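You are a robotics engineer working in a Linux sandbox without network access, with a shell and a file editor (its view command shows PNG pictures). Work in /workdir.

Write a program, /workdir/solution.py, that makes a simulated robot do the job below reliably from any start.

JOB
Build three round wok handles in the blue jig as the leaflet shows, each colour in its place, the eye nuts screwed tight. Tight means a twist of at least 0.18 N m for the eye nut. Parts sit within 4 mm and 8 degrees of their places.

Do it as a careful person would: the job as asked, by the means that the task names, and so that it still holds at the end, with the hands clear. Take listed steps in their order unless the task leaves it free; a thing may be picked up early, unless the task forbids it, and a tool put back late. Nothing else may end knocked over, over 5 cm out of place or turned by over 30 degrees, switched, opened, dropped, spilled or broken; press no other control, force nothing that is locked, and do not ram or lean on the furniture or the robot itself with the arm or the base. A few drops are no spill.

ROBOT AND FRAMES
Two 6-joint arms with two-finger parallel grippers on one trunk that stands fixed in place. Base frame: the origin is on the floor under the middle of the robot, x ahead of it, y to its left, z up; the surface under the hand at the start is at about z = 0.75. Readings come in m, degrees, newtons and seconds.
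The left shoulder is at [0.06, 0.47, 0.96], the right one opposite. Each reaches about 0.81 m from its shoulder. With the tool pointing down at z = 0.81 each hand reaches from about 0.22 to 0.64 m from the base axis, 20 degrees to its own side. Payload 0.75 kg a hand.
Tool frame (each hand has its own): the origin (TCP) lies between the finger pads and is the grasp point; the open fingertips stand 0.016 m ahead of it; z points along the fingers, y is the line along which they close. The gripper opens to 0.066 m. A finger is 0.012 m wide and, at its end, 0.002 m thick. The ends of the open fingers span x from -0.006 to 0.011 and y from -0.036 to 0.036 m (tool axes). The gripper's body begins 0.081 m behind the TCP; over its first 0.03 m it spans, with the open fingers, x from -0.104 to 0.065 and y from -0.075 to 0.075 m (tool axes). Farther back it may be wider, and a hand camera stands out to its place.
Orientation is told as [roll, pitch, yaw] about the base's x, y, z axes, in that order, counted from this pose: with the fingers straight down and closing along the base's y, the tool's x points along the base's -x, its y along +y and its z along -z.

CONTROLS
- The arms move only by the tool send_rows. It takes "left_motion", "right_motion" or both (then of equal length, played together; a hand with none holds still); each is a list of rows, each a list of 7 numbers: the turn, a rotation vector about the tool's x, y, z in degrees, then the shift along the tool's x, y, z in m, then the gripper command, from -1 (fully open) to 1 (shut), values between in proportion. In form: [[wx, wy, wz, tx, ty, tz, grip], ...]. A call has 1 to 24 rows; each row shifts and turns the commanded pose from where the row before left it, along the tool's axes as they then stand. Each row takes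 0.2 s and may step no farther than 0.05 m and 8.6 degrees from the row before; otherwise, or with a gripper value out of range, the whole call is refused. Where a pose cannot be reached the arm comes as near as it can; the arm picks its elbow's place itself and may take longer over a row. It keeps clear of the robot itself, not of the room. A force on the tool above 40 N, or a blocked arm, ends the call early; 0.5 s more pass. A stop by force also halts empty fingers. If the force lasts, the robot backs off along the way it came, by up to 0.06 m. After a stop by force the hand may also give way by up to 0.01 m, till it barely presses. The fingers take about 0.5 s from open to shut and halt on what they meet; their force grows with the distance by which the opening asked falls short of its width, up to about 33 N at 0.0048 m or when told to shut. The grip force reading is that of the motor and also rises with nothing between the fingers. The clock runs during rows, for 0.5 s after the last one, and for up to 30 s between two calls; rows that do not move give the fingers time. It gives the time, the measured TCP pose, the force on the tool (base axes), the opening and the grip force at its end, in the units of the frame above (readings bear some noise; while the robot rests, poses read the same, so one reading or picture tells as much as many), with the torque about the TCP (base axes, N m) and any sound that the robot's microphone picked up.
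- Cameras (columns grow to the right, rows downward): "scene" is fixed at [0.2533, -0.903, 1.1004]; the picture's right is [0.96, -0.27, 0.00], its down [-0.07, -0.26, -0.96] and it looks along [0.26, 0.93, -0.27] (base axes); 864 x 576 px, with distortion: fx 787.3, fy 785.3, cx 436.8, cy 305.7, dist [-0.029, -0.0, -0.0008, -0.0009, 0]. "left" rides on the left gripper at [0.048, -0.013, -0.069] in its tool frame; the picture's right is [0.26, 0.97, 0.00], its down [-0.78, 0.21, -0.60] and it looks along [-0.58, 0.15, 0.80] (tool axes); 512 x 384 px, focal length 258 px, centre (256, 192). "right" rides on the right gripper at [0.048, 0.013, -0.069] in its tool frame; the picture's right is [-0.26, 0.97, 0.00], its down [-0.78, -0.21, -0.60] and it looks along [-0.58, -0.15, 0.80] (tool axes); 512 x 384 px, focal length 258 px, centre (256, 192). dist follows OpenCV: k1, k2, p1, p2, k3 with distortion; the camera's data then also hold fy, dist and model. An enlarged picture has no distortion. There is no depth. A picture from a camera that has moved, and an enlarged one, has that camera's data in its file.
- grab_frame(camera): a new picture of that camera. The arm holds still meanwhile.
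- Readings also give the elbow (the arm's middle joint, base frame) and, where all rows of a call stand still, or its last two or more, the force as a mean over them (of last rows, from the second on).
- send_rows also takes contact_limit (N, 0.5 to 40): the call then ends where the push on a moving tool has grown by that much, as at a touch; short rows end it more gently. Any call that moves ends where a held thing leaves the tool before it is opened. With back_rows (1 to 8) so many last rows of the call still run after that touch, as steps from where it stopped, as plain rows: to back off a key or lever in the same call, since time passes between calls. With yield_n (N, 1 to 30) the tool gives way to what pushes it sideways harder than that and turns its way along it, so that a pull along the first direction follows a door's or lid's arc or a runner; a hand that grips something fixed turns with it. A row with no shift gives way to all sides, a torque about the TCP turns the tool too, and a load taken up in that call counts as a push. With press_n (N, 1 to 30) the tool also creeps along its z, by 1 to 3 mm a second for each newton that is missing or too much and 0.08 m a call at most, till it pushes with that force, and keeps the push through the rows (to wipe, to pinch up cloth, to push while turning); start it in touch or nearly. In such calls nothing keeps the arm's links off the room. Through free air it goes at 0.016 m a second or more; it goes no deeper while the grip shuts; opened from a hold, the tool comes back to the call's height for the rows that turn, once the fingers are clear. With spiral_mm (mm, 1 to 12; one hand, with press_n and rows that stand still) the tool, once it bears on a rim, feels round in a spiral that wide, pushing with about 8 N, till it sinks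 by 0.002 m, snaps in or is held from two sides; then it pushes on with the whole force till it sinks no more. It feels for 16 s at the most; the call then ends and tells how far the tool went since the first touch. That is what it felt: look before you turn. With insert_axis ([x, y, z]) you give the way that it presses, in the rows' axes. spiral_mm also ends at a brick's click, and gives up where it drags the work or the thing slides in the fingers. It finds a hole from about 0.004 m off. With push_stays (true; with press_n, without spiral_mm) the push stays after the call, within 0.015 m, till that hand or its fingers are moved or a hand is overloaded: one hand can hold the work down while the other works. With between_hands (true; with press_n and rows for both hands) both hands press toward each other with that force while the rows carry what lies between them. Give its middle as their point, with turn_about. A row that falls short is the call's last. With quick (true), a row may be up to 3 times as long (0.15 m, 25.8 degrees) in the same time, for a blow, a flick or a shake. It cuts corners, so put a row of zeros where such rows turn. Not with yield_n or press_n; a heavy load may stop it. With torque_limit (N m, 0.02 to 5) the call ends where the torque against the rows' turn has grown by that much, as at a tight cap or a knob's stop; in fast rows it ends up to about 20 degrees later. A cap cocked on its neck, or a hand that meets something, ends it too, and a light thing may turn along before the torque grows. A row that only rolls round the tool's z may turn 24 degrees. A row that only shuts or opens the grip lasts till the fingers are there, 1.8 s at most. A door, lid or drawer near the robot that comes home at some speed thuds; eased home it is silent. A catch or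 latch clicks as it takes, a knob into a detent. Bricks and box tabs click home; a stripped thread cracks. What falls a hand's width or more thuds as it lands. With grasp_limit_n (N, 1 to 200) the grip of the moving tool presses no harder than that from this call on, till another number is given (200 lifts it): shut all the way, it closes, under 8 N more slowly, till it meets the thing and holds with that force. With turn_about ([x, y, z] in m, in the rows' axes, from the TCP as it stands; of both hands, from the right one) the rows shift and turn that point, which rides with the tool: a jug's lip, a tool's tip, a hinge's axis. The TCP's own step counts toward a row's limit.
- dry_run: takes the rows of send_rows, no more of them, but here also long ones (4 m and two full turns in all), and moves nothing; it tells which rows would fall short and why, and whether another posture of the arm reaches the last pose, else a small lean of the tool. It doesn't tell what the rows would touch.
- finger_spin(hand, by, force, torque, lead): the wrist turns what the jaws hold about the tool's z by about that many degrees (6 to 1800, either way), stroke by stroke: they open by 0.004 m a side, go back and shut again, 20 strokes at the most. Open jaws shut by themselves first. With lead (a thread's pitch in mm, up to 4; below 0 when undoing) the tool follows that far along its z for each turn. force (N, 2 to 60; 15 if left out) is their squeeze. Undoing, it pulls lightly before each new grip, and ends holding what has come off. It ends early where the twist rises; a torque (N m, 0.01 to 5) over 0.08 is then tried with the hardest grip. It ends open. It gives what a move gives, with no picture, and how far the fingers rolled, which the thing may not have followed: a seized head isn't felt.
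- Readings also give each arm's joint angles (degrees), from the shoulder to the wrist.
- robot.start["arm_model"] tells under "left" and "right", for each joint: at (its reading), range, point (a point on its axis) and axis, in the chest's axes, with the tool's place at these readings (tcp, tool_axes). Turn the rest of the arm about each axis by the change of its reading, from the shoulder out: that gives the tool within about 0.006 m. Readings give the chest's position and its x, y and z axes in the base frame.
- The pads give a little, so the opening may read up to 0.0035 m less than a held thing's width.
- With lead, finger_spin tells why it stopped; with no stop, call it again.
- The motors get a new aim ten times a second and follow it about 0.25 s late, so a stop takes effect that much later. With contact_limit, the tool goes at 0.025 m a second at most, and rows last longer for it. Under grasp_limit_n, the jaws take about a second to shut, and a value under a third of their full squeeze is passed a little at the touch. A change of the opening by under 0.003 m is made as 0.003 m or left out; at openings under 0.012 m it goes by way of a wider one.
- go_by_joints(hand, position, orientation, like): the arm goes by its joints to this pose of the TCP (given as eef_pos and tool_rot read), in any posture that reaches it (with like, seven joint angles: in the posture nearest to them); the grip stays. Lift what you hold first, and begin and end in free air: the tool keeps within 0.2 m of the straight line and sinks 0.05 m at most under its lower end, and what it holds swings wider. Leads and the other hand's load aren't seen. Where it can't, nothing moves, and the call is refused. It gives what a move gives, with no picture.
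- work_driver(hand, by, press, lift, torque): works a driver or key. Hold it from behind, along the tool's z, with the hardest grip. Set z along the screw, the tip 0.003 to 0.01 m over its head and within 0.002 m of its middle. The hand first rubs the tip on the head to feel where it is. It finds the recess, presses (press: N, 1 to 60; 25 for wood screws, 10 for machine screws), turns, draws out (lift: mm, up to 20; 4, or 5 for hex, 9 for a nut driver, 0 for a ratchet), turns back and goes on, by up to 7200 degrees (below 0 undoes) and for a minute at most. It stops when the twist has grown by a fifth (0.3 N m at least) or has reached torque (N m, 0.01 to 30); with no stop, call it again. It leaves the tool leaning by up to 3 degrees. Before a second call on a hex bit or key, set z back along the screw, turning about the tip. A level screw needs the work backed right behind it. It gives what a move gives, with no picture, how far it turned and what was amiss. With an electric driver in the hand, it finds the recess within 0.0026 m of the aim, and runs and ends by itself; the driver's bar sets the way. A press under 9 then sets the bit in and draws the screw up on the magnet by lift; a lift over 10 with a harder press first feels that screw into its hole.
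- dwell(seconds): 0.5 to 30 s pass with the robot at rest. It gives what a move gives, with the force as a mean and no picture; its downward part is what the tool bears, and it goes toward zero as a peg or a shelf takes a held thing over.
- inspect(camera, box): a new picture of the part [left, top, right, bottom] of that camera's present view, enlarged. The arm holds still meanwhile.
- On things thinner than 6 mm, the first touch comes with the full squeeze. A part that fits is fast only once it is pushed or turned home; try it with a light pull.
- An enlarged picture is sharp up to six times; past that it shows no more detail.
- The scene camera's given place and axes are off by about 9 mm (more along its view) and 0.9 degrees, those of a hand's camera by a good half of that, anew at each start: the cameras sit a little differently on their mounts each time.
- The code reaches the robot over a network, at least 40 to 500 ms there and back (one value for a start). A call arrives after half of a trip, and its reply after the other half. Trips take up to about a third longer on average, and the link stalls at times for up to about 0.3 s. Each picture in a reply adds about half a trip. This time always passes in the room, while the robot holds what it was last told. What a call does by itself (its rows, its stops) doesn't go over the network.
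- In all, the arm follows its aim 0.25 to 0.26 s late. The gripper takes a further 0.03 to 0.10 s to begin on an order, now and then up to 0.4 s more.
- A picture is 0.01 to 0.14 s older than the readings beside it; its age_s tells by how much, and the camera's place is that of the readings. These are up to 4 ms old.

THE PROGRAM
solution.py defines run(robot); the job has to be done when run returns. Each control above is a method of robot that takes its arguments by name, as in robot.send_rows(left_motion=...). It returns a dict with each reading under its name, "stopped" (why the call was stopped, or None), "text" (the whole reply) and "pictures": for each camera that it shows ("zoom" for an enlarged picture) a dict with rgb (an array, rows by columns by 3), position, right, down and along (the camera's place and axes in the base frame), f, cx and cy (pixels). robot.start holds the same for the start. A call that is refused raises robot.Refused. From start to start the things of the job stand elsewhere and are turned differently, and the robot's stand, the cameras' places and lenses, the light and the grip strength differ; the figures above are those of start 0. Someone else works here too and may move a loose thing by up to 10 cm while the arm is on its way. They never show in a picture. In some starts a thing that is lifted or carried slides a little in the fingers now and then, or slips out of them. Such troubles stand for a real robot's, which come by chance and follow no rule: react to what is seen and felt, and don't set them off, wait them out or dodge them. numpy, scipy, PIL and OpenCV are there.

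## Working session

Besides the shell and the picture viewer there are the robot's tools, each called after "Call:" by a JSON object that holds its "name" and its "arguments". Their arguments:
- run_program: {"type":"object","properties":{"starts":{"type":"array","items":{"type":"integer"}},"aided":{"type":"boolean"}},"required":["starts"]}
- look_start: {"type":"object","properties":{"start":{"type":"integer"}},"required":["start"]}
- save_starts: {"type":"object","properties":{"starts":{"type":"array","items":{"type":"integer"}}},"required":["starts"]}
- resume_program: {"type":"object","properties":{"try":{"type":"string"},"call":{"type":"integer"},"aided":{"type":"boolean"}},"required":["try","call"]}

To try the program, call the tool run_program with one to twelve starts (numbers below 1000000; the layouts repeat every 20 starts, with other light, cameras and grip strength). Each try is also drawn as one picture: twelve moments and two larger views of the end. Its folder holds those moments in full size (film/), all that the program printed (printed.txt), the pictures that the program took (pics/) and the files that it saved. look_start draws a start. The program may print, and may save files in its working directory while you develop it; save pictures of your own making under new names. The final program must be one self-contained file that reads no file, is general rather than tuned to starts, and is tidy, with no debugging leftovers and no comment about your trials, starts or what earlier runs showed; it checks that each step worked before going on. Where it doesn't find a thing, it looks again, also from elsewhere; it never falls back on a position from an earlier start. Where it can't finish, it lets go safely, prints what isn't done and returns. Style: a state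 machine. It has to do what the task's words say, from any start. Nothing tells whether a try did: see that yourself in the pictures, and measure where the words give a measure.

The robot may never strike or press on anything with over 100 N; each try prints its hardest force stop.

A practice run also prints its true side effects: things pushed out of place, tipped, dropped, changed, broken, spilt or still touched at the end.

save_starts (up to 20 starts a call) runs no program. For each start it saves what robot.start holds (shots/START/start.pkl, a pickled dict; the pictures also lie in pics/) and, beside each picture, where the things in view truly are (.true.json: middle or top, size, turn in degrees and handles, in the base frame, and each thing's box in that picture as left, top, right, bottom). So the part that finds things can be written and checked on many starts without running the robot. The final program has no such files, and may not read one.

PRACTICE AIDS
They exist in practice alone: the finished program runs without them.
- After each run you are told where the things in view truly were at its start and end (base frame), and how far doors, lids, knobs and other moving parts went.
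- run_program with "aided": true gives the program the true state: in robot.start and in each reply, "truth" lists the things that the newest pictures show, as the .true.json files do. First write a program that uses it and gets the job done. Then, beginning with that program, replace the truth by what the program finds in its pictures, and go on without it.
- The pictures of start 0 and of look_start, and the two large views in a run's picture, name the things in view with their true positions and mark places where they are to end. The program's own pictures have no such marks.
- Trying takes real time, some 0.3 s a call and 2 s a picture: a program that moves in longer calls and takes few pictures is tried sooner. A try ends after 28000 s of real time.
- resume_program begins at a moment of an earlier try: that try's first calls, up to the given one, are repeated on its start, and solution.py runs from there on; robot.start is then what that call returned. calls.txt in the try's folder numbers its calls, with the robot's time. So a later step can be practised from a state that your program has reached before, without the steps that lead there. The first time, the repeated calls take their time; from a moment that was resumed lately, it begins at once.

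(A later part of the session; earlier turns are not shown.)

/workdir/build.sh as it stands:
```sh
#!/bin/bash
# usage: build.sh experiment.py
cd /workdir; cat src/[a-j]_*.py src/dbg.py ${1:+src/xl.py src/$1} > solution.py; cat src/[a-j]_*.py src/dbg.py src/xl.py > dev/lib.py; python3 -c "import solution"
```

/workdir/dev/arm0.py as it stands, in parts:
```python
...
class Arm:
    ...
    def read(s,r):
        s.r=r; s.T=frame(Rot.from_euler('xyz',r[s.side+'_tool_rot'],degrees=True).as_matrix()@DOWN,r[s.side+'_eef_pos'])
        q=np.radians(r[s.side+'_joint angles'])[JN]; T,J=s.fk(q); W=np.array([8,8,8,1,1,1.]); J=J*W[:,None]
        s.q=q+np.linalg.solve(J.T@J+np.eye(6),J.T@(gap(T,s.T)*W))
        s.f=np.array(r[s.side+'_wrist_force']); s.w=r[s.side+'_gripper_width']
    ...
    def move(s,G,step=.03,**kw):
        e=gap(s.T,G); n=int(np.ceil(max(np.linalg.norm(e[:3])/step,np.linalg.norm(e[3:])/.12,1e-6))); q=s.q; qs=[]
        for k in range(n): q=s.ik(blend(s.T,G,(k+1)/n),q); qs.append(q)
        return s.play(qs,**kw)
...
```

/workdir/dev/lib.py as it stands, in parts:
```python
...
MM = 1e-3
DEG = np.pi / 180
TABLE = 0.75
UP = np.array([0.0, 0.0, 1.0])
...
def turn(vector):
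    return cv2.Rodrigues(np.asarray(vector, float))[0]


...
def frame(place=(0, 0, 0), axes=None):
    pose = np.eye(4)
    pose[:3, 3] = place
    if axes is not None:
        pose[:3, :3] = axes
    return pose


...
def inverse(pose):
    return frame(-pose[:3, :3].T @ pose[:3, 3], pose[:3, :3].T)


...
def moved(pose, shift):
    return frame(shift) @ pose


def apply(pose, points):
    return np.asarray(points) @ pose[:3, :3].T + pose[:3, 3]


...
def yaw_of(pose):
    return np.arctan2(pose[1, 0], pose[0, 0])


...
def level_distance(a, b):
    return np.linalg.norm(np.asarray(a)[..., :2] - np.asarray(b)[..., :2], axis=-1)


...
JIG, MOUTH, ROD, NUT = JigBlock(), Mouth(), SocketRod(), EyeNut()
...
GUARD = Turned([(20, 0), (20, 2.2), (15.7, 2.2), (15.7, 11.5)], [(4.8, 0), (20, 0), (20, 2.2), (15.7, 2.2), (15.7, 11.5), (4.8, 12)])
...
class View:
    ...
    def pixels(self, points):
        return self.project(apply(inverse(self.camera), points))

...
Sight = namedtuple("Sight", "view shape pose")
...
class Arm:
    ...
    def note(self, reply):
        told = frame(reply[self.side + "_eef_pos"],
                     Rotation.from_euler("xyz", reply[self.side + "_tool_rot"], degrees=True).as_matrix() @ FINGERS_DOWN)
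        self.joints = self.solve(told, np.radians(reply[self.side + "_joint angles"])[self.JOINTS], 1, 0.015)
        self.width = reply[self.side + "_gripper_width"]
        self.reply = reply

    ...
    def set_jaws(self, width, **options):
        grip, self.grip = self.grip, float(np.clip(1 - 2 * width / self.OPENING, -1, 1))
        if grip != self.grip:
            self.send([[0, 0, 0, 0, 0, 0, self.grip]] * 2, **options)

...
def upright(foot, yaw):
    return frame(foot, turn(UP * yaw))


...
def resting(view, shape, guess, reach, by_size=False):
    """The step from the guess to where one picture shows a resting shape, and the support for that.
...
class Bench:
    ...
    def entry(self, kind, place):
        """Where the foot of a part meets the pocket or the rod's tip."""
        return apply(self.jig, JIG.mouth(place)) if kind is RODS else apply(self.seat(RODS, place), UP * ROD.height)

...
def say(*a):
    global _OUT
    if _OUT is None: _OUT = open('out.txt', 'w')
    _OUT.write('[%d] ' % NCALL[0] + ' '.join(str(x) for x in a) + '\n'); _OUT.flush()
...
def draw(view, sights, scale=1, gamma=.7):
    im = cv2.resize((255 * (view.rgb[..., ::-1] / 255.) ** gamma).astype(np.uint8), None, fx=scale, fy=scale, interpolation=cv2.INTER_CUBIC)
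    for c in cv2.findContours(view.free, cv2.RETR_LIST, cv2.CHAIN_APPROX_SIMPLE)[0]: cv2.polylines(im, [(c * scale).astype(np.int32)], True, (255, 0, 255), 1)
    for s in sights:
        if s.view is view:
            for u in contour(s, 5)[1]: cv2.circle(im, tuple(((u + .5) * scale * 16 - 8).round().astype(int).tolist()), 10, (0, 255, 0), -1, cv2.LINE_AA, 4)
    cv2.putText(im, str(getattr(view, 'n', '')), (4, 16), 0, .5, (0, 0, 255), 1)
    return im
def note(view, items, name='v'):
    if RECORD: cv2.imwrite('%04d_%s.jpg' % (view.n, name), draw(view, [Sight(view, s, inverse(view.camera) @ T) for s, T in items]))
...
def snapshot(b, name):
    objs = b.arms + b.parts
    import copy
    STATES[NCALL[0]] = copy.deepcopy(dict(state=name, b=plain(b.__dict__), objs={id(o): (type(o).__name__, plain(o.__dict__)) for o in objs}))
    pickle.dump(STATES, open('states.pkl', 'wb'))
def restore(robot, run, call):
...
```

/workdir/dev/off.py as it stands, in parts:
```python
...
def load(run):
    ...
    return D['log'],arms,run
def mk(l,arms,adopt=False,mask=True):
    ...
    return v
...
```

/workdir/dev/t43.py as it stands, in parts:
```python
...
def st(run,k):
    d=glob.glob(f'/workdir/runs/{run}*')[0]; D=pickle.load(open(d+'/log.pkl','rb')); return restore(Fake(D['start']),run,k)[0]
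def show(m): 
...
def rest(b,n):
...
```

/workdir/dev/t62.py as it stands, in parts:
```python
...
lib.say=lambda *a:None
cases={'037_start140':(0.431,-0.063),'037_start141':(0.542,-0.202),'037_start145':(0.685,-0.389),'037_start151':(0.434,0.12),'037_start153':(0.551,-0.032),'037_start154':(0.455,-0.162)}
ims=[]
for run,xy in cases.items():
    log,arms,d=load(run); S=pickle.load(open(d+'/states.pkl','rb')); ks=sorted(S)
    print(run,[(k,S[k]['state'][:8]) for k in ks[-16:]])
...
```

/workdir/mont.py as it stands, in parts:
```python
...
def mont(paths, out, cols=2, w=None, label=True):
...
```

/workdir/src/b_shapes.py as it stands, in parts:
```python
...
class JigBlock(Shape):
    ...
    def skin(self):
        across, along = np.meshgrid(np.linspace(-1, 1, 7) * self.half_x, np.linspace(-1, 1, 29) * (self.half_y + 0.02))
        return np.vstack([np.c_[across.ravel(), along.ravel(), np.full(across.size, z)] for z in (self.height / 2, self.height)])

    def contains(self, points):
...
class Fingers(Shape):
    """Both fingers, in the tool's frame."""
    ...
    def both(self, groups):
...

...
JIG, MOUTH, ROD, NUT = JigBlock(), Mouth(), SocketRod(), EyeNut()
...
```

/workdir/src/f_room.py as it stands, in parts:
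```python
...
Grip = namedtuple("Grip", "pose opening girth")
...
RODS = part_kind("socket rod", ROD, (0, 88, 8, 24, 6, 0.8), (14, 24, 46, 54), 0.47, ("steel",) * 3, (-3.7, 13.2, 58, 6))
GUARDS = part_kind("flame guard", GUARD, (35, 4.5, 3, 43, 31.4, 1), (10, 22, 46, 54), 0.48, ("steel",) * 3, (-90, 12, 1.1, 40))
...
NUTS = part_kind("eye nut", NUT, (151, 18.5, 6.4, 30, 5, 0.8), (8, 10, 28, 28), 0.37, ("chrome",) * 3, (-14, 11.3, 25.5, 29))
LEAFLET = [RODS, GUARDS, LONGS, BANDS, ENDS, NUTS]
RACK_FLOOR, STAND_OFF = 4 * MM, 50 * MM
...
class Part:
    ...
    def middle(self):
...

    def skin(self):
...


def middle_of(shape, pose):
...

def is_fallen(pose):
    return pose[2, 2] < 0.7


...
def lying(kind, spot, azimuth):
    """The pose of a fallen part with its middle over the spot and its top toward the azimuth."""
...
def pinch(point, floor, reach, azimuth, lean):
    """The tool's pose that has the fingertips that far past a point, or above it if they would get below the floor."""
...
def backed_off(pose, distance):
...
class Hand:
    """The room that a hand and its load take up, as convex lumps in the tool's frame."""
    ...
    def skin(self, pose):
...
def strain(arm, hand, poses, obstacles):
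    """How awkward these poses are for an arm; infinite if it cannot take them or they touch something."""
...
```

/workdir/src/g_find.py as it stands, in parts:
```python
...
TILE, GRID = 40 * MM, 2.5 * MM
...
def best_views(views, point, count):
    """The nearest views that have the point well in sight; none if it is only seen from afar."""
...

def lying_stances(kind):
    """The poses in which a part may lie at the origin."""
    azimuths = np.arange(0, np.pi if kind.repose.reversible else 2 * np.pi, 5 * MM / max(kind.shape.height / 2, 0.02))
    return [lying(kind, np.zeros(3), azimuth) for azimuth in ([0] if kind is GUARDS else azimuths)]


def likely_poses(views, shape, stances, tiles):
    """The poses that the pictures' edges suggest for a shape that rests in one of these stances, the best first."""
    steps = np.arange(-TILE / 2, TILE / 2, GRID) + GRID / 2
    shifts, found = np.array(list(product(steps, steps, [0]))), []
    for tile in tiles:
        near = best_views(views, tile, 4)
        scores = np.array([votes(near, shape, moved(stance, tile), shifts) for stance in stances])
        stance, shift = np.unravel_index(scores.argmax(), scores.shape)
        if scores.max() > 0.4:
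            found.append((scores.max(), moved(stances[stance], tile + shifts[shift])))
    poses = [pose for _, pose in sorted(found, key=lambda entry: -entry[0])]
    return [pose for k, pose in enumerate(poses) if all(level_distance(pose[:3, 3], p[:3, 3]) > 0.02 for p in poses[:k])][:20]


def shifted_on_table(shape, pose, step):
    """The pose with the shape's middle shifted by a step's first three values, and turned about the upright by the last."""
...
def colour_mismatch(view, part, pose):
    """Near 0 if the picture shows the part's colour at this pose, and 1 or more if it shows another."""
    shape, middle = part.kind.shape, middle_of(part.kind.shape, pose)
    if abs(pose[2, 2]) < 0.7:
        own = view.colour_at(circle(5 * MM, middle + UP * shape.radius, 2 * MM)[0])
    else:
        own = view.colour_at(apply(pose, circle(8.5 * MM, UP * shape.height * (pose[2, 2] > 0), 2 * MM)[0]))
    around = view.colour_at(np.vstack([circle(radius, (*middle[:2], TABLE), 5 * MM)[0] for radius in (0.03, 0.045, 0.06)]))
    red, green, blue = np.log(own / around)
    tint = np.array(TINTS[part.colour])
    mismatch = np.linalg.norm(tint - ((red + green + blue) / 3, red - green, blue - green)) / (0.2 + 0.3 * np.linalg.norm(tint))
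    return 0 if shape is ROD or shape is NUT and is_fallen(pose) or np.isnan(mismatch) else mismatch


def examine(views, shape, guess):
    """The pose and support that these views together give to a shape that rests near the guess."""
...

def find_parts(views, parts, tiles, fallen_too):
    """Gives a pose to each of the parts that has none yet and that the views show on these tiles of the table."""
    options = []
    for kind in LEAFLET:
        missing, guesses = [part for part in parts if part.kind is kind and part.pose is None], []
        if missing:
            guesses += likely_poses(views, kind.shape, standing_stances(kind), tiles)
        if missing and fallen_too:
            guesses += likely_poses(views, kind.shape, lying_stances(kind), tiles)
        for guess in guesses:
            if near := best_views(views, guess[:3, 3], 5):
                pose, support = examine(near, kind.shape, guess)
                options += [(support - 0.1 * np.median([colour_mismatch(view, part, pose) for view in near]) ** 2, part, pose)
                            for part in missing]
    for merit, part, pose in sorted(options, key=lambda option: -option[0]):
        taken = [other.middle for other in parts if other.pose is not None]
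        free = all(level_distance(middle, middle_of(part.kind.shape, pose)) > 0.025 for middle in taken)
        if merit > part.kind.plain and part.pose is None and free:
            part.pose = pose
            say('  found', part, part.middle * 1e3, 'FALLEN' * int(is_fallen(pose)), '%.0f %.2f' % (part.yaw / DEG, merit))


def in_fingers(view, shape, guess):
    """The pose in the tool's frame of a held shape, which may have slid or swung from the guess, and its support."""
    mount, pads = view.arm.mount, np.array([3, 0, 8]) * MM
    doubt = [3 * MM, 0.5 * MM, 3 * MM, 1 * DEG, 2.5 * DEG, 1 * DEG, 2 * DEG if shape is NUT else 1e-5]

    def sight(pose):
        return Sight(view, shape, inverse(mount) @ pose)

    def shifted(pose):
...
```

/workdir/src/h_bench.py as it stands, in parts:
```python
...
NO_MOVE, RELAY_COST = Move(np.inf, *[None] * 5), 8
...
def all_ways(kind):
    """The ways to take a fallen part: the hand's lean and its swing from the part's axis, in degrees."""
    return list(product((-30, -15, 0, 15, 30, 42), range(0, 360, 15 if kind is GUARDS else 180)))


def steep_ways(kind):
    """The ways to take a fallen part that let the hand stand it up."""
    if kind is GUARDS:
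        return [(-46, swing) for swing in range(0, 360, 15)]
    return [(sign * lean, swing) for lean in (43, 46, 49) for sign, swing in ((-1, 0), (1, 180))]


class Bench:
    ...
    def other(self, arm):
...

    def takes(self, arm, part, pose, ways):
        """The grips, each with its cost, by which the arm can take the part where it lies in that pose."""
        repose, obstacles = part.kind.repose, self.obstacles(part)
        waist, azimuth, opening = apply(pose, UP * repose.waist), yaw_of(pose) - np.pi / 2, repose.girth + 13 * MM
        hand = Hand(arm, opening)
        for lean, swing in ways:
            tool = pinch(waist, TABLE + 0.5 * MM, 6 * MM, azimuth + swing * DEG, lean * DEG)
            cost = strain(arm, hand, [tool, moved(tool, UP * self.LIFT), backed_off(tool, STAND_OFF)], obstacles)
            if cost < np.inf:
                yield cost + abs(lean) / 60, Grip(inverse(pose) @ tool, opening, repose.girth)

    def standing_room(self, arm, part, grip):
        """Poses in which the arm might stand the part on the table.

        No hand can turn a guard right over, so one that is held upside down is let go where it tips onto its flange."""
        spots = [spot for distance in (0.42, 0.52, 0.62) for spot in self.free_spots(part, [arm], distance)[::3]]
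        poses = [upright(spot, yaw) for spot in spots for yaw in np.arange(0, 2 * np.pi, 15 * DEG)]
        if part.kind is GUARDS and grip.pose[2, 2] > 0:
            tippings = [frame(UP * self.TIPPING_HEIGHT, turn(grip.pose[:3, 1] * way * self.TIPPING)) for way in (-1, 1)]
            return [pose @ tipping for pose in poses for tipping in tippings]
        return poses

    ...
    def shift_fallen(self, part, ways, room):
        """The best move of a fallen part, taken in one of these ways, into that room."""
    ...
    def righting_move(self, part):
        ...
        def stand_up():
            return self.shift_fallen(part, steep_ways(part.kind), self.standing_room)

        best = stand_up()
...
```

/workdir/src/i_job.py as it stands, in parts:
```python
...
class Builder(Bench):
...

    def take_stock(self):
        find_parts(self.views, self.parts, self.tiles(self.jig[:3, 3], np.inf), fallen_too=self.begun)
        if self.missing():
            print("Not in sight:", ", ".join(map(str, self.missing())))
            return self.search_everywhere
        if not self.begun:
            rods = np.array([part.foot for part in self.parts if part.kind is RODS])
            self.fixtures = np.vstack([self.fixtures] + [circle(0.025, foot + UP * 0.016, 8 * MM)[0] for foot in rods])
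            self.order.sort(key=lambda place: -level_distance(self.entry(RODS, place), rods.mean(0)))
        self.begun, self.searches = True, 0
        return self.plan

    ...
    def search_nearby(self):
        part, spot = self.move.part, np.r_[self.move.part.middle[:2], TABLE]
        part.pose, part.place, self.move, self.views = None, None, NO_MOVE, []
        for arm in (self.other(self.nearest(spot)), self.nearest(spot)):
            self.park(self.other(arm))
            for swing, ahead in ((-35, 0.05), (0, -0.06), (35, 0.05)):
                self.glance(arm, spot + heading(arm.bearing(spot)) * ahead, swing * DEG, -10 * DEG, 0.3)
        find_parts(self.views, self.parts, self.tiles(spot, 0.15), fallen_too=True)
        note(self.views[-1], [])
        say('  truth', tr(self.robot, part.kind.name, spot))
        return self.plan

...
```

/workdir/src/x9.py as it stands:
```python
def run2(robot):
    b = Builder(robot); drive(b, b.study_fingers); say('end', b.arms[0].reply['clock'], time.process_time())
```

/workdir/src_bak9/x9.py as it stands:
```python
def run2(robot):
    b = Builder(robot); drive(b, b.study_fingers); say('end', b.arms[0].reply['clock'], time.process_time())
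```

```bash
cd /workdir && python3 - <<'EOF'
import re
def sub(path, old, new):
    s=open(path).read(); assert s.count(old)==1,(path,old,s.count(old)); open(path,'w').write(s.replace(old,new))

sub('src/b_shapes.py','''        across, along = np.meshgrid(np.linspace(-1, 1, 7) * self.half_x, np.linspace(-1, 1, 29) * (self.half_y + 0.02))
        return np.vstack([np.c_[across.ravel(), along.ravel(), np.full(across.size, z)] for z in (self.height / 2, self.height)])
''','''        """Points of the block, and of the low tabs at its ends."""
        block = product(np.linspace(-1, 1, 9) * self.half_x, np.linspace(-1, 1, 33) * self.half_y, (self.height / 2, self.height))
        tabs = product((-12 * MM, 0, 12 * MM), np.outer((-1, 1), self.half_y + np.array([10, 21]) * MM).ravel(), [5 * MM])
        return np.array([*block, *tabs])
''')

sub('src/f_room.py','''    return pose[2, 2] < 0.7
''','''    return pose[2, 2] < np.cos(12 * DEG)
''')

sub('src/g_find.py','''def lying_stances(kind):
    """The poses in which a part may lie at the origin."""
    azimuths = np.arange(0, np.pi if kind.repose.reversible else 2 * np.pi, 5 * MM / max(kind.shape.height / 2, 0.02))
    return [lying(kind, np.zeros(3), azimuth) for azimuth in ([0] if kind is GUARDS else azimuths)]
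''','''def search_step(kind):
    """The angle between the stances that a search tries."""
    return 5 * MM / max(kind.shape.height / 2, 0.02)


def lying_stances(kind):
    """The poses in which a part may lie at the origin."""
    azimuths = np.arange(0, np.pi if kind.repose.reversible else 2 * np.pi, search_step(kind))
    return [lying(kind, np.zeros(3), azimuth) for azimuth in ([0] if kind is GUARDS else azimuths)]


def leaning_stances(kind):
    """The poses in which a part at the origin may touch the table while something else props it up."""
    step, stances = 1.4 * search_step(kind), []
    least, most = (70, 110) if kind is RODS else (20, 85 if kind.repose.reversible else 165)
    for tilt in np.arange(least * DEG, most * DEG, step):
        for yaw in np.arange(0, 2 * np.pi, step / np.sin(tilt)):
            pose = frame(axes=turn(UP * yaw) @ turn((tilt, 0, 0)))
            stances.append(moved(pose, -np.r_[middle_of(kind.shape, pose)[:2], apply(pose, kind.shape.skin)[:, 2].min()]))
    return stances
''')

s=open('src/g_find.py').read()
a=s.index('def find_parts('); b=s.index('def in_fingers(')
s=s[:a]+'''def find_parts(views, parts, searches, margin):
    """Gives a pose to each of the parts that has none yet and that the views show plainly, by that margin.

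    Each search is a function that gives the stances to try, the tiles to try them on, and a handicap."""
    options = []
    for kind, (stances, tiles, handicap) in product(LEAFLET, searches):
        missing = [part for part in parts if part.kind is kind and part.pose is None]
        for guess in likely_poses(views, kind.shape, stances(kind), tiles) if missing else ():
            if near := best_views(views, guess[:3, 3], 5):
                pose, support = examine(near, kind.shape, guess)
                for part in missing:
                    mismatch = np.median([colour_mismatch(view, part, pose) for view in near])
                    options.append((support - handicap - 0.1 * mismatch ** 2, part, pose))
    for merit, part, pose in sorted(options, key=lambda option: -option[0]):
        taken = [other.middle for other in parts if other.pose is not None]
        free = all(np.linalg.norm(middle - middle_of(part.kind.shape, pose)) > 0.018 for middle in taken)
        if merit > part.kind.plain + margin and part.pose is None and free:
            part.pose = pose
            say('  found', part, part.middle * 1e3, 'FALLEN %.0f' % (np.arccos(pose[2, 2]) / DEG) * int(is_fallen(pose)), '%.0f %.2f' % (part.yaw / DEG, merit))


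'''+s[b:]
s=s.replace("free = all(np.linalg.norm(middle - middle_of(part.kind.shape, pose)) > 0.018 for middle in taken)","free = all(level_distance(middle, middle_of(part.kind.shape, pose)) > 0.025 for middle in taken)")
open('src/g_find.py','w').write(s)

sub('src/h_bench.py','''    """The ways to take a fallen part: the hand's lean and its swing from the part's axis, in degrees."""
    return list(product((-30, -15, 0, 15, 30, 42), range(0, 360, 15 if kind is GUARDS else 180)))
''','''    """The ways to take a fallen part, in degrees: the hand's lean, its swing from the part's axis and its bank about that."""
    leans = (-30, -15, 0, 15, 30, 42)
    if kind is GUARDS:
        return list(product(leans, range(0, 360, 15), [0]))
    by_the_sides = product(leans, (0, 180), [0] if kind is NUTS else (0, -15, 15, -30, 30))
    by_the_ends = product(leans, (90, 270) if kind.shape.height < 45 * MM else (), [0])
    return [*by_the_sides, *by_the_ends]
''')
sub('src/h_bench.py','''        return [(-46, swing) for swing in range(0, 360, 15)]
    return [(sign * lean, swing) for lean in (43, 46, 49) for sign, swing in ((-1, 0), (1, 180))]
''','''        return [(-46, swing, 0) for swing in range(0, 360, 15)]
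    return [(sign * lean, swing, 0) for lean in (43, 46, 49) for sign, swing in ((-1, 0), (1, 180))]
''')
s=open('src/h_bench.py').read()
a=s.index('    def takes('); b=s.index('    def standing_room(')
s=s[:a]+'''    def takes(self, arm, part, pose, ways):
        """The grips, each with its cost, by which the arm can take the part where it lies in that pose."""
        kind, obstacles, azimuth = part.kind, self.obstacles(part), yaw_of(pose) - np.pi / 2
        for lean, swing, bank in ways:
            by_the_ends = kind is not GUARDS and swing % 180 > 0
            waist, girth = (kind.shape.middle_height, kind.shape.height) if by_the_ends else (kind.repose.waist, kind.repose.girth)
            point, opening = apply(pose, UP * waist), girth + 13 * MM
            tool = frame(point, turn(pose[:3, 2] * bank * DEG)) @ pinch(np.zeros(3), -1, 6 * MM, azimuth + swing * DEG, lean * DEG)
            lowest = apply(tool, np.vstack(Fingers(opening).both(Fingers.BULK)))[:, 2].min()
            tool = moved(tool, UP * max(0, TABLE + 0.5 * MM - lowest))
            askew = np.arcsin(min(1, abs(tool[:3, 1] @ pose[:3, 2]))) - by_the_ends * np.pi / 2
            cost = strain(arm, Hand(arm, opening), [tool, moved(tool, UP * self.LIFT), backed_off(tool, STAND_OFF)], obstacles)
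            if cost < np.inf and abs(askew) < 18 * DEG:
                yield cost + abs(lean) / 60 + abs(bank) / 10 + 2 * by_the_ends, Grip(inverse(pose) @ tool, opening, girth)

'''+s[b:]
open('src/h_bench.py','w').write(s)
sub('src/h_bench.py','''            return self.shift_fallen(part, steep_ways(part.kind), self.standing_room)
''','''            return self.shift_fallen(part, (all_ways if part.pose[2, 2] > 0.7 else steep_ways)(part.kind), self.standing_room)
''')

sub('src/i_job.py','''        find_parts(self.views, self.parts, self.tiles(self.jig[:3, 3], np.inf), fallen_too=self.begun)
''','''        self.find_missing(self.tiles(self.jig[:3, 3], np.inf))
''')
sub('src/i_job.py','''        find_parts(self.views, self.parts, self.tiles(spot, 0.15), fallen_too=True)
''','''        self.find_missing(self.tiles(spot, 0.15))
''')
sub('src/i_job.py','''    def take_stock(self):
''','''    def find_missing(self, tiles):
        """Looks for the missing parts in the pictures, asking less after each search that has failed.

        Once the work has begun, they may also lie on the table or lean on something."""
        searches = [(standing_stances, tiles, 0)]
        if self.begun:
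            searches.append((lying_stances, tiles, 0))
            find_parts(self.views, self.parts, searches, 0.1)
            searches.append((leaning_stances, tiles[level_distance(tiles[:, None], self.obstacles()).min(1) < TILE], 0.05))
        find_parts(self.views, self.parts, searches, -0.03 * self.searches)

    def take_stock(self):
''')
EOF
./build.sh x9.py && cd dev && cat > t63.py <<'EOF'
from t43 import *
np.set_printoptions(precision=3,suppress=True,linewidth=200)
lib.say=print
cases={'037_start140':(679,692),'037_start141':(657,668),'037_start145':(492,499),'037_start151':(357,369),'037_start153':(0,0),'037_start154':(592,606)}
run=sys.argv[1]; S=pickle.load(open(glob.glob(f'/workdir/runs/{run}*')[0]+'/states.pkl','rb')); ks=sorted(S)
k0=int(sys.argv[2]) if len(sys.argv)>2 else cases[run][0]; k1=ks[ks.index(k0)+1]
b=st(run,k0); log,arms,d=load(run); part=b.move.part; spot=np.r_[part.middle[:2],TABLE]; part.pose=part.place=None; b.move=NO_MOVE
b.fixtures=np.vstack([apply(b.jig,JIG.skin()),b.fixtures[406:]])
b.views=[mk(l,b.arms) for l in log if l['kind']=='pic' and k0<l['n']<=k1]; print(run,part,spot,len(b.views))
t=time.time(); b.find_missing(b.tiles(spot,.15)); print('time %.0f'%(time.time()-t))
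if part.pose is not None:
    ims=[]
    for v in best_views(b.views,part.middle,4):
        im=draw(v,[Sight(v,part.kind.shape,inverse(v.camera)@part.pose)],3); u=(v.pixels(part.middle)*3).astype(int); ims.append(np.pad(im,((130,130),(130,130),(0,0)))[u[1]:u[1]+260,u[0]:u[0]+260].copy())
    mont(ims,f'../v/c{run[-3:]}.png',4)
    lib.say=lambda *a:None; rest(b,3)
EOF
(for r in 140 141 145; do python3 t63.py 037_start$r; done) > /tmp/o1 2>&1 & (for r in 151 154; do python3 t63.py 037_start$r; done; grep -n 'search_nearby' ../runs/037_start153/out.txt | tail -5 ) > /tmp/o2 2>&1; wait; cat /tmp/o1 /tmp/o2
```

```text
037_start140 chrome eye nut [ 0.501 -0.113  0.75 ] 5
  found chrome eye nut [433.196 -62.929 756.462] FALLEN 104 163 0.53
time 5
right chrome eye nut>None [ 0.318 -0.136] l30 az-17 s0.517 g40 c21 2s
right chrome eye nut>None [ 0.33  -0.018] l46 az115 s0.532 g29 c8 1s
right chrome eye nut>2 [ 0.501 -0.113] l16 az64 s0.330 g5 c1 0s
037_start141 beech grip end [ 0.541 -0.2    0.75 ] 4
  found beech grip end [ 540.347 -199.71   765.477] FALLEN 92 106 0.67
time 4
right beech grip end>None [ 0.415 -0.38 ] l15 az16 s0.544 g31 c12 3s
right beech grip end>None [0.39  0.063] l43 az14 s0.528 g31 c2 2s
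right beech grip end>2 [ 0.496 -0.112] l22 az58 s0.551 g31 c0 1s
037_start145 green long grip [ 0.625 -0.344  0.75 ] 3
  found green long grip [ 681.559 -393.431  765.7  ] FALLEN 90 -151 0.56
time 2
right green long grip>None [ 0.411 -0.38 ] l33 az-61 s0.549 g31 c26 2s
right green long grip>None [ 0.31  -0.103] l46 az130 s0.472 g31 c8 2s
right green long grip>1 [ 0.497 -0.033] l30 az26 s0.360 g31 c1 1s
037_start151 steel flame guard [0.431 0.13  0.75 ] 5
time 10
037_start154 red grip band [0.499 0.055 0.75 ] 6
time 7
233:[547] search_nearby
243:[569] search_nearby
263:[665] search_nearby
283:[753] search_nearby
308:[855] search_nearby
```

```bash
cd /workdir/dev && cat > t64.py <<'EOF'
from t43 import *
np.set_printoptions(precision=3,suppress=True,linewidth=200)
run,k0,x,y=sys.argv[1],int(sys.argv[2]),*map(float,sys.argv[3:5]); S=pickle.load(open(glob.glob(f'/workdir/runs/{run}*')[0]+'/states.pkl','rb')); ks=sorted(S); k1=ks[ks.index(k0)+1]
b=st(run,k0); log,arms,d=load(run); part=b.move.part or b.missing()[0]; spot=np.r_[x,y,TABLE]; part.pose=part.place=None; b.move=NO_MOVE
b.views=[mk(l,b.arms) for l in log if l['kind']=='pic' and k0<l['n']<=k1]; print(run,part,spot,len(b.views),[(str(p),p.middle) for p in b.parts if p.pose is not None and level_distance(p.middle,spot)<.06])
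ims=[]
for f in (standing_stances,lying_stances,leaning_stances):
  for guess in likely_poses(b.views,part.kind.shape,f(part.kind),b.tiles(spot,.045))[:2]:
    near=best_views(b.views,guess[:3,3],5); pose,s=examine(near,part.kind.shape,guess)
    print(f.__name__,middle_of(part.kind.shape,pose),'tilt %.0f'%(np.arccos(pose[2,2])/DEG),'%.2f'%s,[round(float(resting(v,part.kind.shape,guess,3*MM)[1]),2) for v in near],'mm %.2f'%np.median([colour_mismatch(v,part,pose) for v in near]))
    if f is leaning_stances and not ims:
      for v in near:
        im=draw(v,[Sight(v,part.kind.shape,inverse(v.camera)@pose)],3); u=(v.pixels(middle_of(part.kind.shape,pose))*3).astype(int); ims.append(np.pad(im,((130,130),(130,130),(0,0)))[u[1]:u[1]+260,u[0]:u[0]+260].copy())
mont(ims,f'../v/c{run[-3:]}.png',5)
EOF
python3 t64.py 037_start151 357 .434 .12 > /tmp/o1 2>&1 & python3 t64.py 037_start154 606 .455 -.162 >/tmp/o2 2>&1; python3 t64.py 037_start153 569 .551 -.032 >>/tmp/o2 2>&1; wait; cat /tmp/o1 /tmp/o2; cd ..; python3 mont.py v/a.png 1 0 v/c151.png v/c154.png v/c153.png
```

```text
037_start151 steel flame guard [0.434 0.12  0.75 ] 5 [('red grip band', array([0.446, 0.146, 0.756]))]
standing_stances [0.436 0.124 0.756] tilt 0 0.51 [0.56, 0.49, 0.56, 0.58, 0.51] mm 1.23
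standing_stances [0.397 0.178 0.756] tilt 0 0.25 [0.21, 0.22, 0.32, 0.33] mm 4.90
lying_stances [0.435 0.125 0.756] tilt 180 0.55 [0.57, 0.63, 0.56, 0.61, 0.56] mm 1.23
leaning_stances [0.435 0.125 0.764] tilt 140 0.54 [0.39, 0.73, 0.48, 0.61, 0.64] mm 1.13
037_start154 red grip band [ 0.455 -0.162  0.75 ] 18 [('chrome eye nut', array([ 0.431, -0.172,  0.77 ]))]
standing_stances [ 0.457 -0.162  0.756] tilt 0 0.45 [0.55, 0.54, 0.48, 0.43, 0.41] mm 0.35
standing_stances [ 0.437 -0.171  0.756] tilt 0 0.38 [0.31, 0.43, 0.39, 0.4, 0.48] mm 2.00
lying_stances [ 0.461 -0.161  0.766] tilt 90 0.43 [0.39, 0.44, 0.45, 0.51, 0.47] mm 0.74
lying_stances [ 0.47  -0.128  0.766] tilt 90 0.29 [0.26, 0.27, 0.33, 0.34, 0.32] mm 2.60
leaning_stances [ 0.456 -0.163  0.766] tilt 60 0.64 [0.67, 0.69, 0.63, 0.77, 0.65] mm 0.34
leaning_stances [ 0.439 -0.17   0.766] tilt 60 0.48 [0.37, 0.4, 0.52, 0.54, 0.74] mm 1.32
037_start153 beech long grip [ 0.551 -0.032  0.75 ] 6 [('steel socket rod', array([ 0.5  , -0.038,  0.786])), ('steel flame guard', array([ 0.5  , -0.038,  0.797])), ('green long grip', array([ 0.5  , -0.038,  0.833]))]
standing_stances [ 0.528 -0.018  0.78 ] tilt 0 0.25 [0.34, 0.34, 0.27, 0.26, 0.12] mm 1.95
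standing_stances [ 0.523 -0.059  0.78 ] tilt 0 0.32 [0.36, 0.33, 0.4, 0.24, 0.37] mm 1.80
lying_stances [ 0.551 -0.048  0.766] tilt 90 0.39 [0.41, 0.42, 0.47, 0.28, 0.47] mm 1.53
lying_stances [ 0.56  -0.035  0.766] tilt 90 0.34 [0.31, 0.54, 0.28, 0.37, 0.3] mm 0.90
leaning_stances [ 0.556 -0.04   0.777] tilt 59 0.53 [0.69, 0.66, 0.59, 0.56, 0.34] mm 0.60
leaning_stances [ 0.52  -0.008  0.766] tilt 85 0.37 [0.54, 0.42, 0.34, 0.33, 0.33] mm 1.98
```

View /workdir/v/a.png

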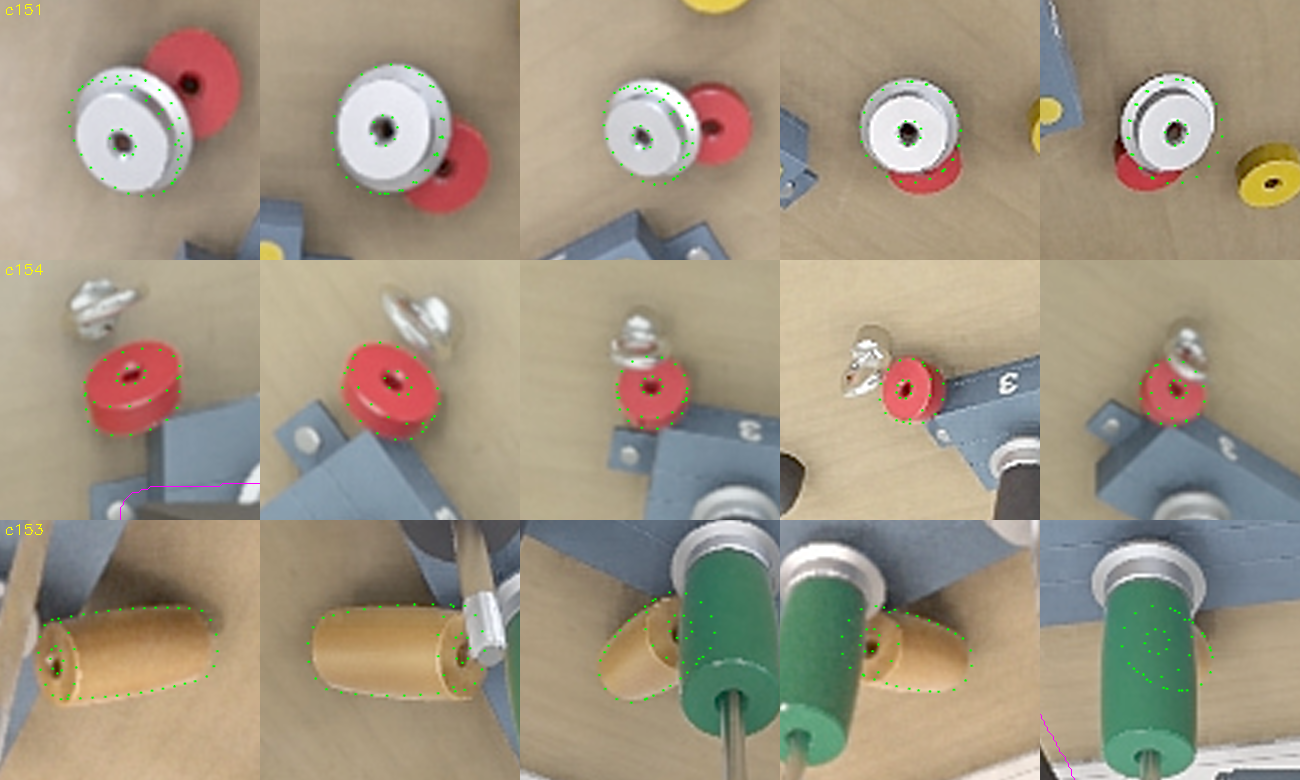

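```bash
cd /workdir && python3 - <<'EOF'
def sub(path, old, new):
    s=open(path).read(); assert s.count(old)==1,(path,old,s.count(old)); open(path,'w').write(s.replace(old,new))
sub('src/g_find.py','''        stance, shift = np.unravel_index(scores.argmax(), scores.shape)
        if scores.max() > 0.4:
            found.append((scores.max(), moved(stances[stance], tile + shifts[shift])))
    poses = [pose for _, pose in sorted(found, key=lambda entry: -entry[0])]
    return [pose for k, pose in enumerate(poses) if all(level_distance(pose[:3, 3], p[:3, 3]) > 0.02 for p in poses[:k])][:20]
''','''        if scores.max() > 0.4:
            spots, best = tile + shifts[scores.argmax(1)], np.argsort(-scores.max(1))[:1 + len(stances) // 15]
            found.append((scores.max(), spots[best[0]], [moved(stances[k], spots[k]) for k in best]))
    found.sort(key=lambda entry: -entry[0])
    apart = [poses for k, (_, spot, poses) in enumerate(found) if all(level_distance(spot, other[1]) > 0.02 for other in found[:k])]
    return [pose for poses in apart[:20] for pose in poses]
''')
sub('src/g_find.py','''    return 0 if shape is ROD or shape is NUT and is_fallen(pose) or np.isnan(mismatch) else mismatch
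''','''    glinting = shape is ROD or shape in (GUARD, NUT) and abs(pose[2, 2]) < 0.98
    return 0 if glinting or np.isnan(mismatch) else mismatch
''')
EOF
./build.sh x9.py; cd dev; sed -i 's/b.tiles(spot,.045))\[:2\]/b.tiles(spot,.045))[:7 if f is leaning_stances else 1]/' t64.py; python3 t64.py 037_start151 357 .434 .12 > /tmp/o1 2>&1 & python3 t63.py 037_start153 569 >/tmp/o2 2>&1; python3 t63.py 037_start151 >>/tmp/o2 2>&1; wait; cat /tmp/o1 /tmp/o2
```

```text
037_start151 steel flame guard [0.434 0.12  0.75 ] 5 [('red grip band', array([0.446, 0.146, 0.756]))]
standing_stances [0.436 0.124 0.756] tilt 0 0.51 [0.56, 0.49, 0.56, 0.58, 0.51] mm 1.23
lying_stances [0.435 0.125 0.756] tilt 180 0.55 [0.57, 0.63, 0.56, 0.61, 0.56] mm 1.23
leaning_stances [0.435 0.125 0.764] tilt 140 0.54 [0.39, 0.73, 0.48, 0.61, 0.64] mm 0.00
leaning_stances [0.435 0.124 0.762] tilt 20 0.70 [0.72, 0.71, 0.72, 0.81, 0.77] mm 0.00
leaning_stances [0.435 0.124 0.762] tilt 20 0.66 [0.65, 0.68, 0.65, 0.77, 0.73] mm 0.00
leaning_stances [0.434 0.125 0.76 ] tilt 160 0.68 [0.68, 0.76, 0.66, 0.82, 0.7] mm 0.00
leaning_stances [0.435 0.124 0.762] tilt 20 0.60 [0.6, 0.56, 0.68, 0.68, 0.66] mm 0.00
leaning_stances [0.436 0.125 0.76 ] tilt 160 0.61 [0.62, 0.61, 0.67, 0.72, 0.6] mm 0.00
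leaning_stances [0.434 0.122 0.767] tilt 40 0.52 [0.52, 0.5, 0.57, 0.56, 0.61] mm 0.00
037_start153 beech long grip [ 0.513 -0.019  0.75 ] 6
  found beech long grip [555.535 -40.437 776.844] FALLEN 59 -88 0.45
time 24
the beech long grip is out of both hands' reach
037_start151 steel flame guard [0.431 0.13  0.75 ] 5
time 13
```

```bash
cd /workdir && sed -i 's/middle_of(part.kind.shape, pose)) > 0.025 for middle in taken/middle_of(part.kind.shape, pose)) > 0.02 for middle in taken/' src/g_find.py && cat > src/x17.py <<'EOF'
CASES = [('038_start170', 86, '039_start170'), ('037_start140', 679, None), ('037_start141', 657, None), ('037_start145', 492, None), ('037_start151', 357, None), ('037_start154', 606, None), ('037_start153', 569, None)]
def run2(robot):
    def clock(run, call): return float(open(f'/workdir/runs/{run}/calls.txt').read().split('\n')[call - 1].split()[1])
    run, call, other = min(CASES, key=lambda c: abs(clock(*c[:2]) - robot.start['clock']))
    if other:
        S = pickle.load(open(f'/workdir/runs/{other}/states.pkl', 'rb')); b, _ = restore(robot, other, min(k for k in S if S[k]['state'] == 'approach'))
        part = min(b.parts, key=lambda p: level_distance(p.foot, (.604, .075))); part.pose = upright((.5, .12, .8), 0); b.move = NO_MOVE._replace(part=part); state = b.search_nearby
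        for a in b.arms: a.note(robot.start); a.grip = 0.5; a.set_jaws(a.OPENING)
    else: b, state = restore(robot, run, call)
    b.fixtures = np.vstack([apply(b.jig, JIG.skin()), b.fixtures[406:]]); b.troubles = 10; part = b.move.part or b.missing()[0]; say(run, call, part)
    if state == b.search_nearby and part.pose is None: state = b.search_everywhere
    for k in range(80):
        snapshot(b, state.__name__); say(state.__name__); state = b.step(state); m = b.move
        if state.__name__ == 'approach':
            tool = m.part.pose @ m.grip.pose; say(m.arm.side, m.part, m.place, '%.0f' % m.cost, 'pick', tool[:3, 2], 'bank %.0f' % (np.arcsin(tool[2, 1]) / DEG), 'girth', m.grip.girth, m.part.middle, 'put', m.target[:3, 3], m.target[:3, 2])
        if state.__name__ in ('post_watcher', 'report'): break
    print('ended at', state.__name__, m.part, 'troubles', b.troubles - 10)
EOF
./build.sh x17.py
```

```text
(no output)
```

Call:
{"name": "resume_program", "arguments": {"try": "038_start170", "call": 86, "aided": true}}

```text
start 170: the program ran to its end; ended at 401 s after 66 calls; force stops 0; side effects: rg rod0 is still touched; picture: runs/040_start170/film.png
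truly, at the start (base frame, m): socket rod middle [0.623, 0.285, 0.834], turned -90.0 degrees; flame guard middle [0.405, 0.267, 0.756], turned -60.0 degrees; beech long grip middle [0.606, -0.339, 0.781], turned -81.0 degrees; red grip band middle [0.42, 0.15, 0.756], turned -106.0 degrees; green grip end middle [0.467, -0.367, 0.765], turned -93.0 degrees; socket rod middle [0.623, 0.225, 0.834], turned -90.0 degrees; flame guard middle [0.549, 0.238, 0.756], turned -109.0 degrees; green long grip middle [0.686, -0.278, 0.781], turned -84.0 degrees; white grip band middle [0.471, 0.274, 0.756], turned -89.0 degrees; black grip end middle [0.472, -0.212, 0.765], turned -69.0 degrees; socket rod middle [0.623, 0.165, 0.834], turned -90.0 degrees; flame guard middle [0.604, 0.075, 0.756], turned -97.0 degrees; black long grip middle [0.606, -0.209, 0.781], turned -68.0 degrees; yellow grip band middle [0.494, 0.173, 0.756], turned -109.0 degrees; beech grip end middle [0.589, -0.081, 0.765], turned -97.0 degrees; eye nut middle [0.372, -0.145, 0.77], turned -117.0 degrees
truly, at the end (base frame, m): socket rod middle [0.499, -0.03, 0.855], turned -92.0 degrees; flame guard middle [0.405, 0.267, 0.756], turned -60.0 degrees; beech long grip middle [0.606, -0.339, 0.781], turned -81.0 degrees; red grip band middle [0.42, 0.15, 0.756], turned -106.0 degrees; green grip end middle [0.467, -0.367, 0.765], turned -93.0 degrees; socket rod middle [0.623, 0.225, 0.834], turned -90.0 degrees; flame guard middle [0.549, 0.238, 0.756], turned -109.0 degrees; green long grip middle [0.686, -0.278, 0.781], turned -84.0 degrees; white grip band middle [0.471, 0.274, 0.756], turned -89.0 degrees; black grip end middle [0.472, -0.212, 0.765], turned -69.0 degrees; socket rod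 middle [0.623, 0.165, 0.834], turned -90.0 degrees; flame guard middle [0.557, 0.161, 0.756], turned -101.0 degrees; black long grip middle [0.606, -0.209, 0.781], turned -68.0 degrees; yellow grip band middle [0.494, 0.173, 0.756], turned -109.0 degrees; beech grip end middle [0.316, -0.083, 0.765], turned -90.0 degrees; eye nut middle [0.372, -0.145, 0.77], turned -117.0 degrees
Trouble: the steel flame guard is not where it was
ended at post_watcher steel socket rod troubles 1
```

```bash
cd /workdir && cut -c1-220 runs/040_start170/out.txt | head -24; sed -n '83,88p' runs/038_start170/calls.txt
```

```text
[77] 038_start170 86 steel flame guard
[77] search_nearby
[89]   found steel flame guard [499.88 121.88 762.44] FALLEN 20 175 0.60
[89]   truth [([0.502, 0.122, 0.761], -106.0, 15, [0.749, 0.773])]
[89] plan
[89] left steel flame guard None 2 pick [-0.02 -0.26 -0.97] bank -0 girth 0.04 [0.5  0.12 0.76] put [0.33 0.16 0.75] [0. 0. 1.]
[89] approach
[93]   standing [  1.88 -11.96   5.32  -0.47] 0.25 [([0.557, 0.161, 0.756], -101.0, 0, [0.75, 0.762])]
[93] TROUBLE approach the steel flame guard is not where it was
[93] recover
[95] search_nearby
[107]   found steel flame guard [555.78 161.28 756.  ]  0 0.73
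[107]   truth [([0.557, 0.161, 0.756], -101.0, 0, [0.75, 0.762])]
[107] plan
[107] right beech grip end None 3 pick [ 0.47  0.18 -0.87] bank 0 girth 0.0314 [ 0.59 -0.08  0.77] put [ 0.31 -0.08  0.75] [0. 0. 1.]
[107] approach
[111]   standing [-2.02  0.4   0.21 -0.  ] 0.67 [([0.589, -0.081, 0.765], -97.0, 0, [0.75, 0.78])]
[111] grasp
[116]   grip off [ 1.24 -0.99 -0.58] 0.03
[118]   in hand [ 0.54 -0.09  0.14] [ 0.21  0.09 -0.12] 0.73 0.03 [([0.588, -0.082, 0.795], -96.0, 1, [0.78, 0.811])]
[118] carry
[120] set_down
[121]   in hand [ 0.03 -0.03  0.07] [0.   0.06 0.  ] 0.71 0.03 [([0.318, -0.083, 0.778], -92.0, 0, [0.763, 0.793])]
[126] plan
83 193.6 s send_rows
84 193.9 s inspect
85 196.9 s send_rows
86 198.2 s send_rows
87 203.0 s send_rows
88 207.8 s send_rows
```

```bash
cd /workdir && sed -i "s/('038_start170', 86, '039_start170')/('038_start170', 321, '039_start170')/; s/        for a in b.arms: a.note(robot.start)/        min(b.parts, key=lambda p: level_distance(p.foot, (.494, .173))).pose = upright((.311, 0, .75), 0)\n&/" src/x17.py && ./build.sh x17.py
```

```text
(no output)
```

Call:
{"name": "resume_program", "arguments": {"try": "038_start170", "call": 321, "aided": true}}

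```text
start 170: the program ran to its end; ended at 1023 s after 72 calls; force stops 0; side effects: rg rod0 is still touched; picture: runs/041_start170/film.png
truly, at the start (base frame, m): socket rod middle [0.623, 0.285, 0.834], turned -90.0 degrees; flame guard middle [0.405, 0.267, 0.756], turned -60.0 degrees; beech long grip middle [0.606, -0.339, 0.781], turned -81.0 degrees; red grip band middle [0.42, 0.15, 0.756], turned -106.0 degrees; green grip end middle [0.467, -0.367, 0.765], turned -93.0 degrees; socket rod middle [0.623, 0.225, 0.834], turned -90.0 degrees; flame guard middle [0.549, 0.238, 0.756], turned -109.0 degrees; green long grip middle [0.686, -0.278, 0.781], turned -84.0 degrees; white grip band middle [0.471, 0.274, 0.756], turned -89.0 degrees; black grip end middle [0.472, -0.212, 0.765], turned -69.0 degrees; socket rod middle [0.623, 0.165, 0.834], turned -90.0 degrees; flame guard middle [0.604, 0.075, 0.756], turned -97.0 degrees; black long grip middle [0.606, -0.209, 0.781], turned -68.0 degrees; yellow grip band middle [0.494, 0.173, 0.756], turned -109.0 degrees; beech grip end middle [0.589, -0.081, 0.765], turned -97.0 degrees; eye nut middle [0.372, -0.145, 0.77], turned -117.0 degrees
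truly, at the end (base frame, m): socket rod middle [0.498, -0.032, 0.871], turned -92.0 degrees; flame guard middle [0.405, 0.267, 0.756], turned -60.0 degrees; beech long grip middle [0.606, -0.339, 0.781], turned -81.0 degrees; red grip band middle [0.42, 0.15, 0.756], turned -106.0 degrees; green grip end middle [0.467, -0.367, 0.765], turned -93.0 degrees; socket rod middle [0.623, 0.225, 0.834], turned -90.0 degrees; flame guard middle [0.549, 0.238, 0.756], turned -109.0 degrees; green long grip middle [0.686, -0.278, 0.781], turned -84.0 degrees; white grip band middle [0.471, 0.274, 0.756], turned -89.0 degrees; black grip end middle [0.472, -0.212, 0.765], turned -69.0 degrees; socket rod middle [0.623, 0.165, 0.834], turned -90.0 degrees; flame guard middle [0.331, 0.162, 0.756], turned -54.0 degrees; black long grip middle [0.606, -0.209, 0.781], turned -68.0 degrees; yellow grip band middle [0.311, 0.001, 0.756], turned -123.0 degrees; beech grip end middle [0.316, -0.224, 0.765], turned -101.0 degrees; eye nut middle [0.372, -0.145, 0.77], turned -117.0 degrees
ended at post_watcher steel socket rod troubles 0
```

Call:
{"name": "resume_program", "arguments": {"try": "037_start151", "call": 357, "aided": true}}

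```text
start 151: the program ran to its end; ended at 989 s after 41 calls; force stops 0; side effects: rg guard2 is still touched; picture: runs/042_start151/film.png
truly, at the start (base frame, m): socket rod middle [0.623, 0.285, 0.834], turned -90.0 degrees; flame guard middle [0.524, 0.281, 0.756], turned -100.0 degrees; beech long grip middle [0.666, -0.244, 0.781], turned -54.0 degrees; red grip band middle [0.446, 0.142, 0.756], turned -105.0 degrees; green grip end middle [0.474, -0.376, 0.765], turned -73.0 degrees; socket rod middle [0.623, 0.225, 0.834], turned -90.0 degrees; flame guard middle [0.527, 0.216, 0.756], turned -94.0 degrees; green long grip middle [0.721, -0.305, 0.781], turned -86.0 degrees; white grip band middle [0.368, 0.317, 0.756], turned -59.0 degrees; black grip end middle [0.457, -0.268, 0.765], turned -59.0 degrees; socket rod middle [0.623, 0.165, 0.834], turned -90.0 degrees; flame guard middle [0.527, 0.146, 0.756], turned -108.0 degrees; black long grip middle [0.579, -0.135, 0.781], turned -88.0 degrees; yellow grip band middle [0.392, 0.173, 0.756], turned -72.0 degrees; beech grip end middle [0.517, -0.22, 0.765], turned -115.0 degrees; eye nut middle [0.414, -0.097, 0.77], turned -81.0 degrees
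truly, at the end (base frame, m): socket rod middle [0.498, -0.115, 0.836], turned -90.0 degrees; flame guard middle [0.498, -0.115, 0.797], turned -172.0 degrees; beech long grip middle [0.666, -0.244, 0.781], turned -54.0 degrees; red grip band middle [0.446, 0.142, 0.756], turned -105.0 degrees; green grip end middle [0.474, -0.376, 0.765], turned -73.0 degrees; socket rod middle [0.498, -0.03, 0.836], turned -90.0 degrees; flame guard middle [0.498, -0.029, 0.797], turned -69.0 degrees; green long grip middle [0.721, -0.305, 0.781], turned -86.0 degrees; white grip band middle [0.368, 0.317, 0.756], turned -59.0 degrees; black grip end middle [0.457, -0.268, 0.765], turned -59.0 degrees; socket rod middle [0.498, 0.055, 0.836], turned -90.0 degrees; flame guard middle [0.5, 0.054, 0.935], turned -49.0 degrees; black long grip middle [0.579, -0.135, 0.781], turned -88.0 degrees; yellow grip band middle [0.392, 0.173, 0.756], turned -72.0 degrees; beech grip end middle [0.517, -0.22, 0.765], turned -115.0 degrees; eye nut middle [0.414, -0.097, 0.77], turned -81.0 degrees
ended at post_watcher steel flame guard troubles 0
```

Call:
{"name": "resume_program", "arguments": {"try": "037_start145", "call": 492, "aided": true}}

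```text
start 145: the program ran to its end; ended at 1545 s after 172 calls; force stops 0; side effects: rg grip1 is still touched; picture: runs/043_start145/film.png
truly, at the start (base frame, m): socket rod middle [0.623, 0.285, 0.834], turned -90.0 degrees; flame guard middle [0.406, 0.245, 0.756], turned -115.0 degrees; beech long grip middle [0.587, -0.261, 0.781], turned -121.0 degrees; red grip band middle [0.368, 0.021, 0.756], turned -95.0 degrees; green grip end middle [0.516, -0.371, 0.765], turned -55.0 degrees; socket rod middle [0.623, 0.225, 0.834], turned -90.0 degrees; flame guard middle [0.543, 0.241, 0.756], turned -117.0 degrees; green long grip middle [0.709, -0.321, 0.781], turned -64.0 degrees; white grip band middle [0.45, 0.338, 0.756], turned -72.0 degrees; black grip end middle [0.456, -0.31, 0.765], turned -67.0 degrees; socket rod middle [0.623, 0.165, 0.834], turned -90.0 degrees; flame guard middle [0.401, 0.141, 0.756], turned -89.0 degrees; black long grip middle [0.642, -0.201, 0.781], turned -124.0 degrees; yellow grip band middle [0.544, 0.159, 0.756], turned -125.0 degrees; beech grip end middle [0.489, -0.236, 0.765], turned -98.0 degrees; eye nut middle [0.378, -0.152, 0.77], turned -124.0 degrees
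truly, at the end (base frame, m): socket rod middle [0.498, -0.115, 0.836], turned -90.0 degrees; flame guard middle [0.498, 0.054, 0.797], turned -107.0 degrees; beech long grip middle [0.587, -0.261, 0.781], turned -121.0 degrees; red grip band middle [0.368, 0.021, 0.756], turned -95.0 degrees; green grip end middle [0.516, -0.371, 0.765], turned -55.0 degrees; socket rod middle [0.498, -0.03, 0.836], turned -91.0 degrees; flame guard middle [0.498, -0.03, 0.797], turned -63.0 degrees; green long grip middle [0.501, -0.025, 0.958], turned -46.0 degrees; white grip band middle [0.45, 0.338, 0.756], turned -72.0 degrees; black grip end middle [0.456, -0.31, 0.765], turned -67.0 degrees; socket rod middle [0.498, 0.055, 0.836], turned -90.0 degrees; flame guard middle [0.498, -0.115, 0.797], turned -122.0 degrees; black long grip middle [0.497, -0.115, 0.834], turned -109.0 degrees; yellow grip band middle [0.544, 0.159, 0.756], turned -125.0 degrees; beech grip end middle [0.489, -0.236, 0.765], turned -98.0 degrees; eye nut middle [0.378, -0.153, 0.77], turned -126.0 degrees
Trouble: the green long grip is not in the fingers
Trouble: the green long grip has slid in the fingers
Trouble: the green long grip is not in the fingers
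ended at post_watcher green long grip troubles 3
```

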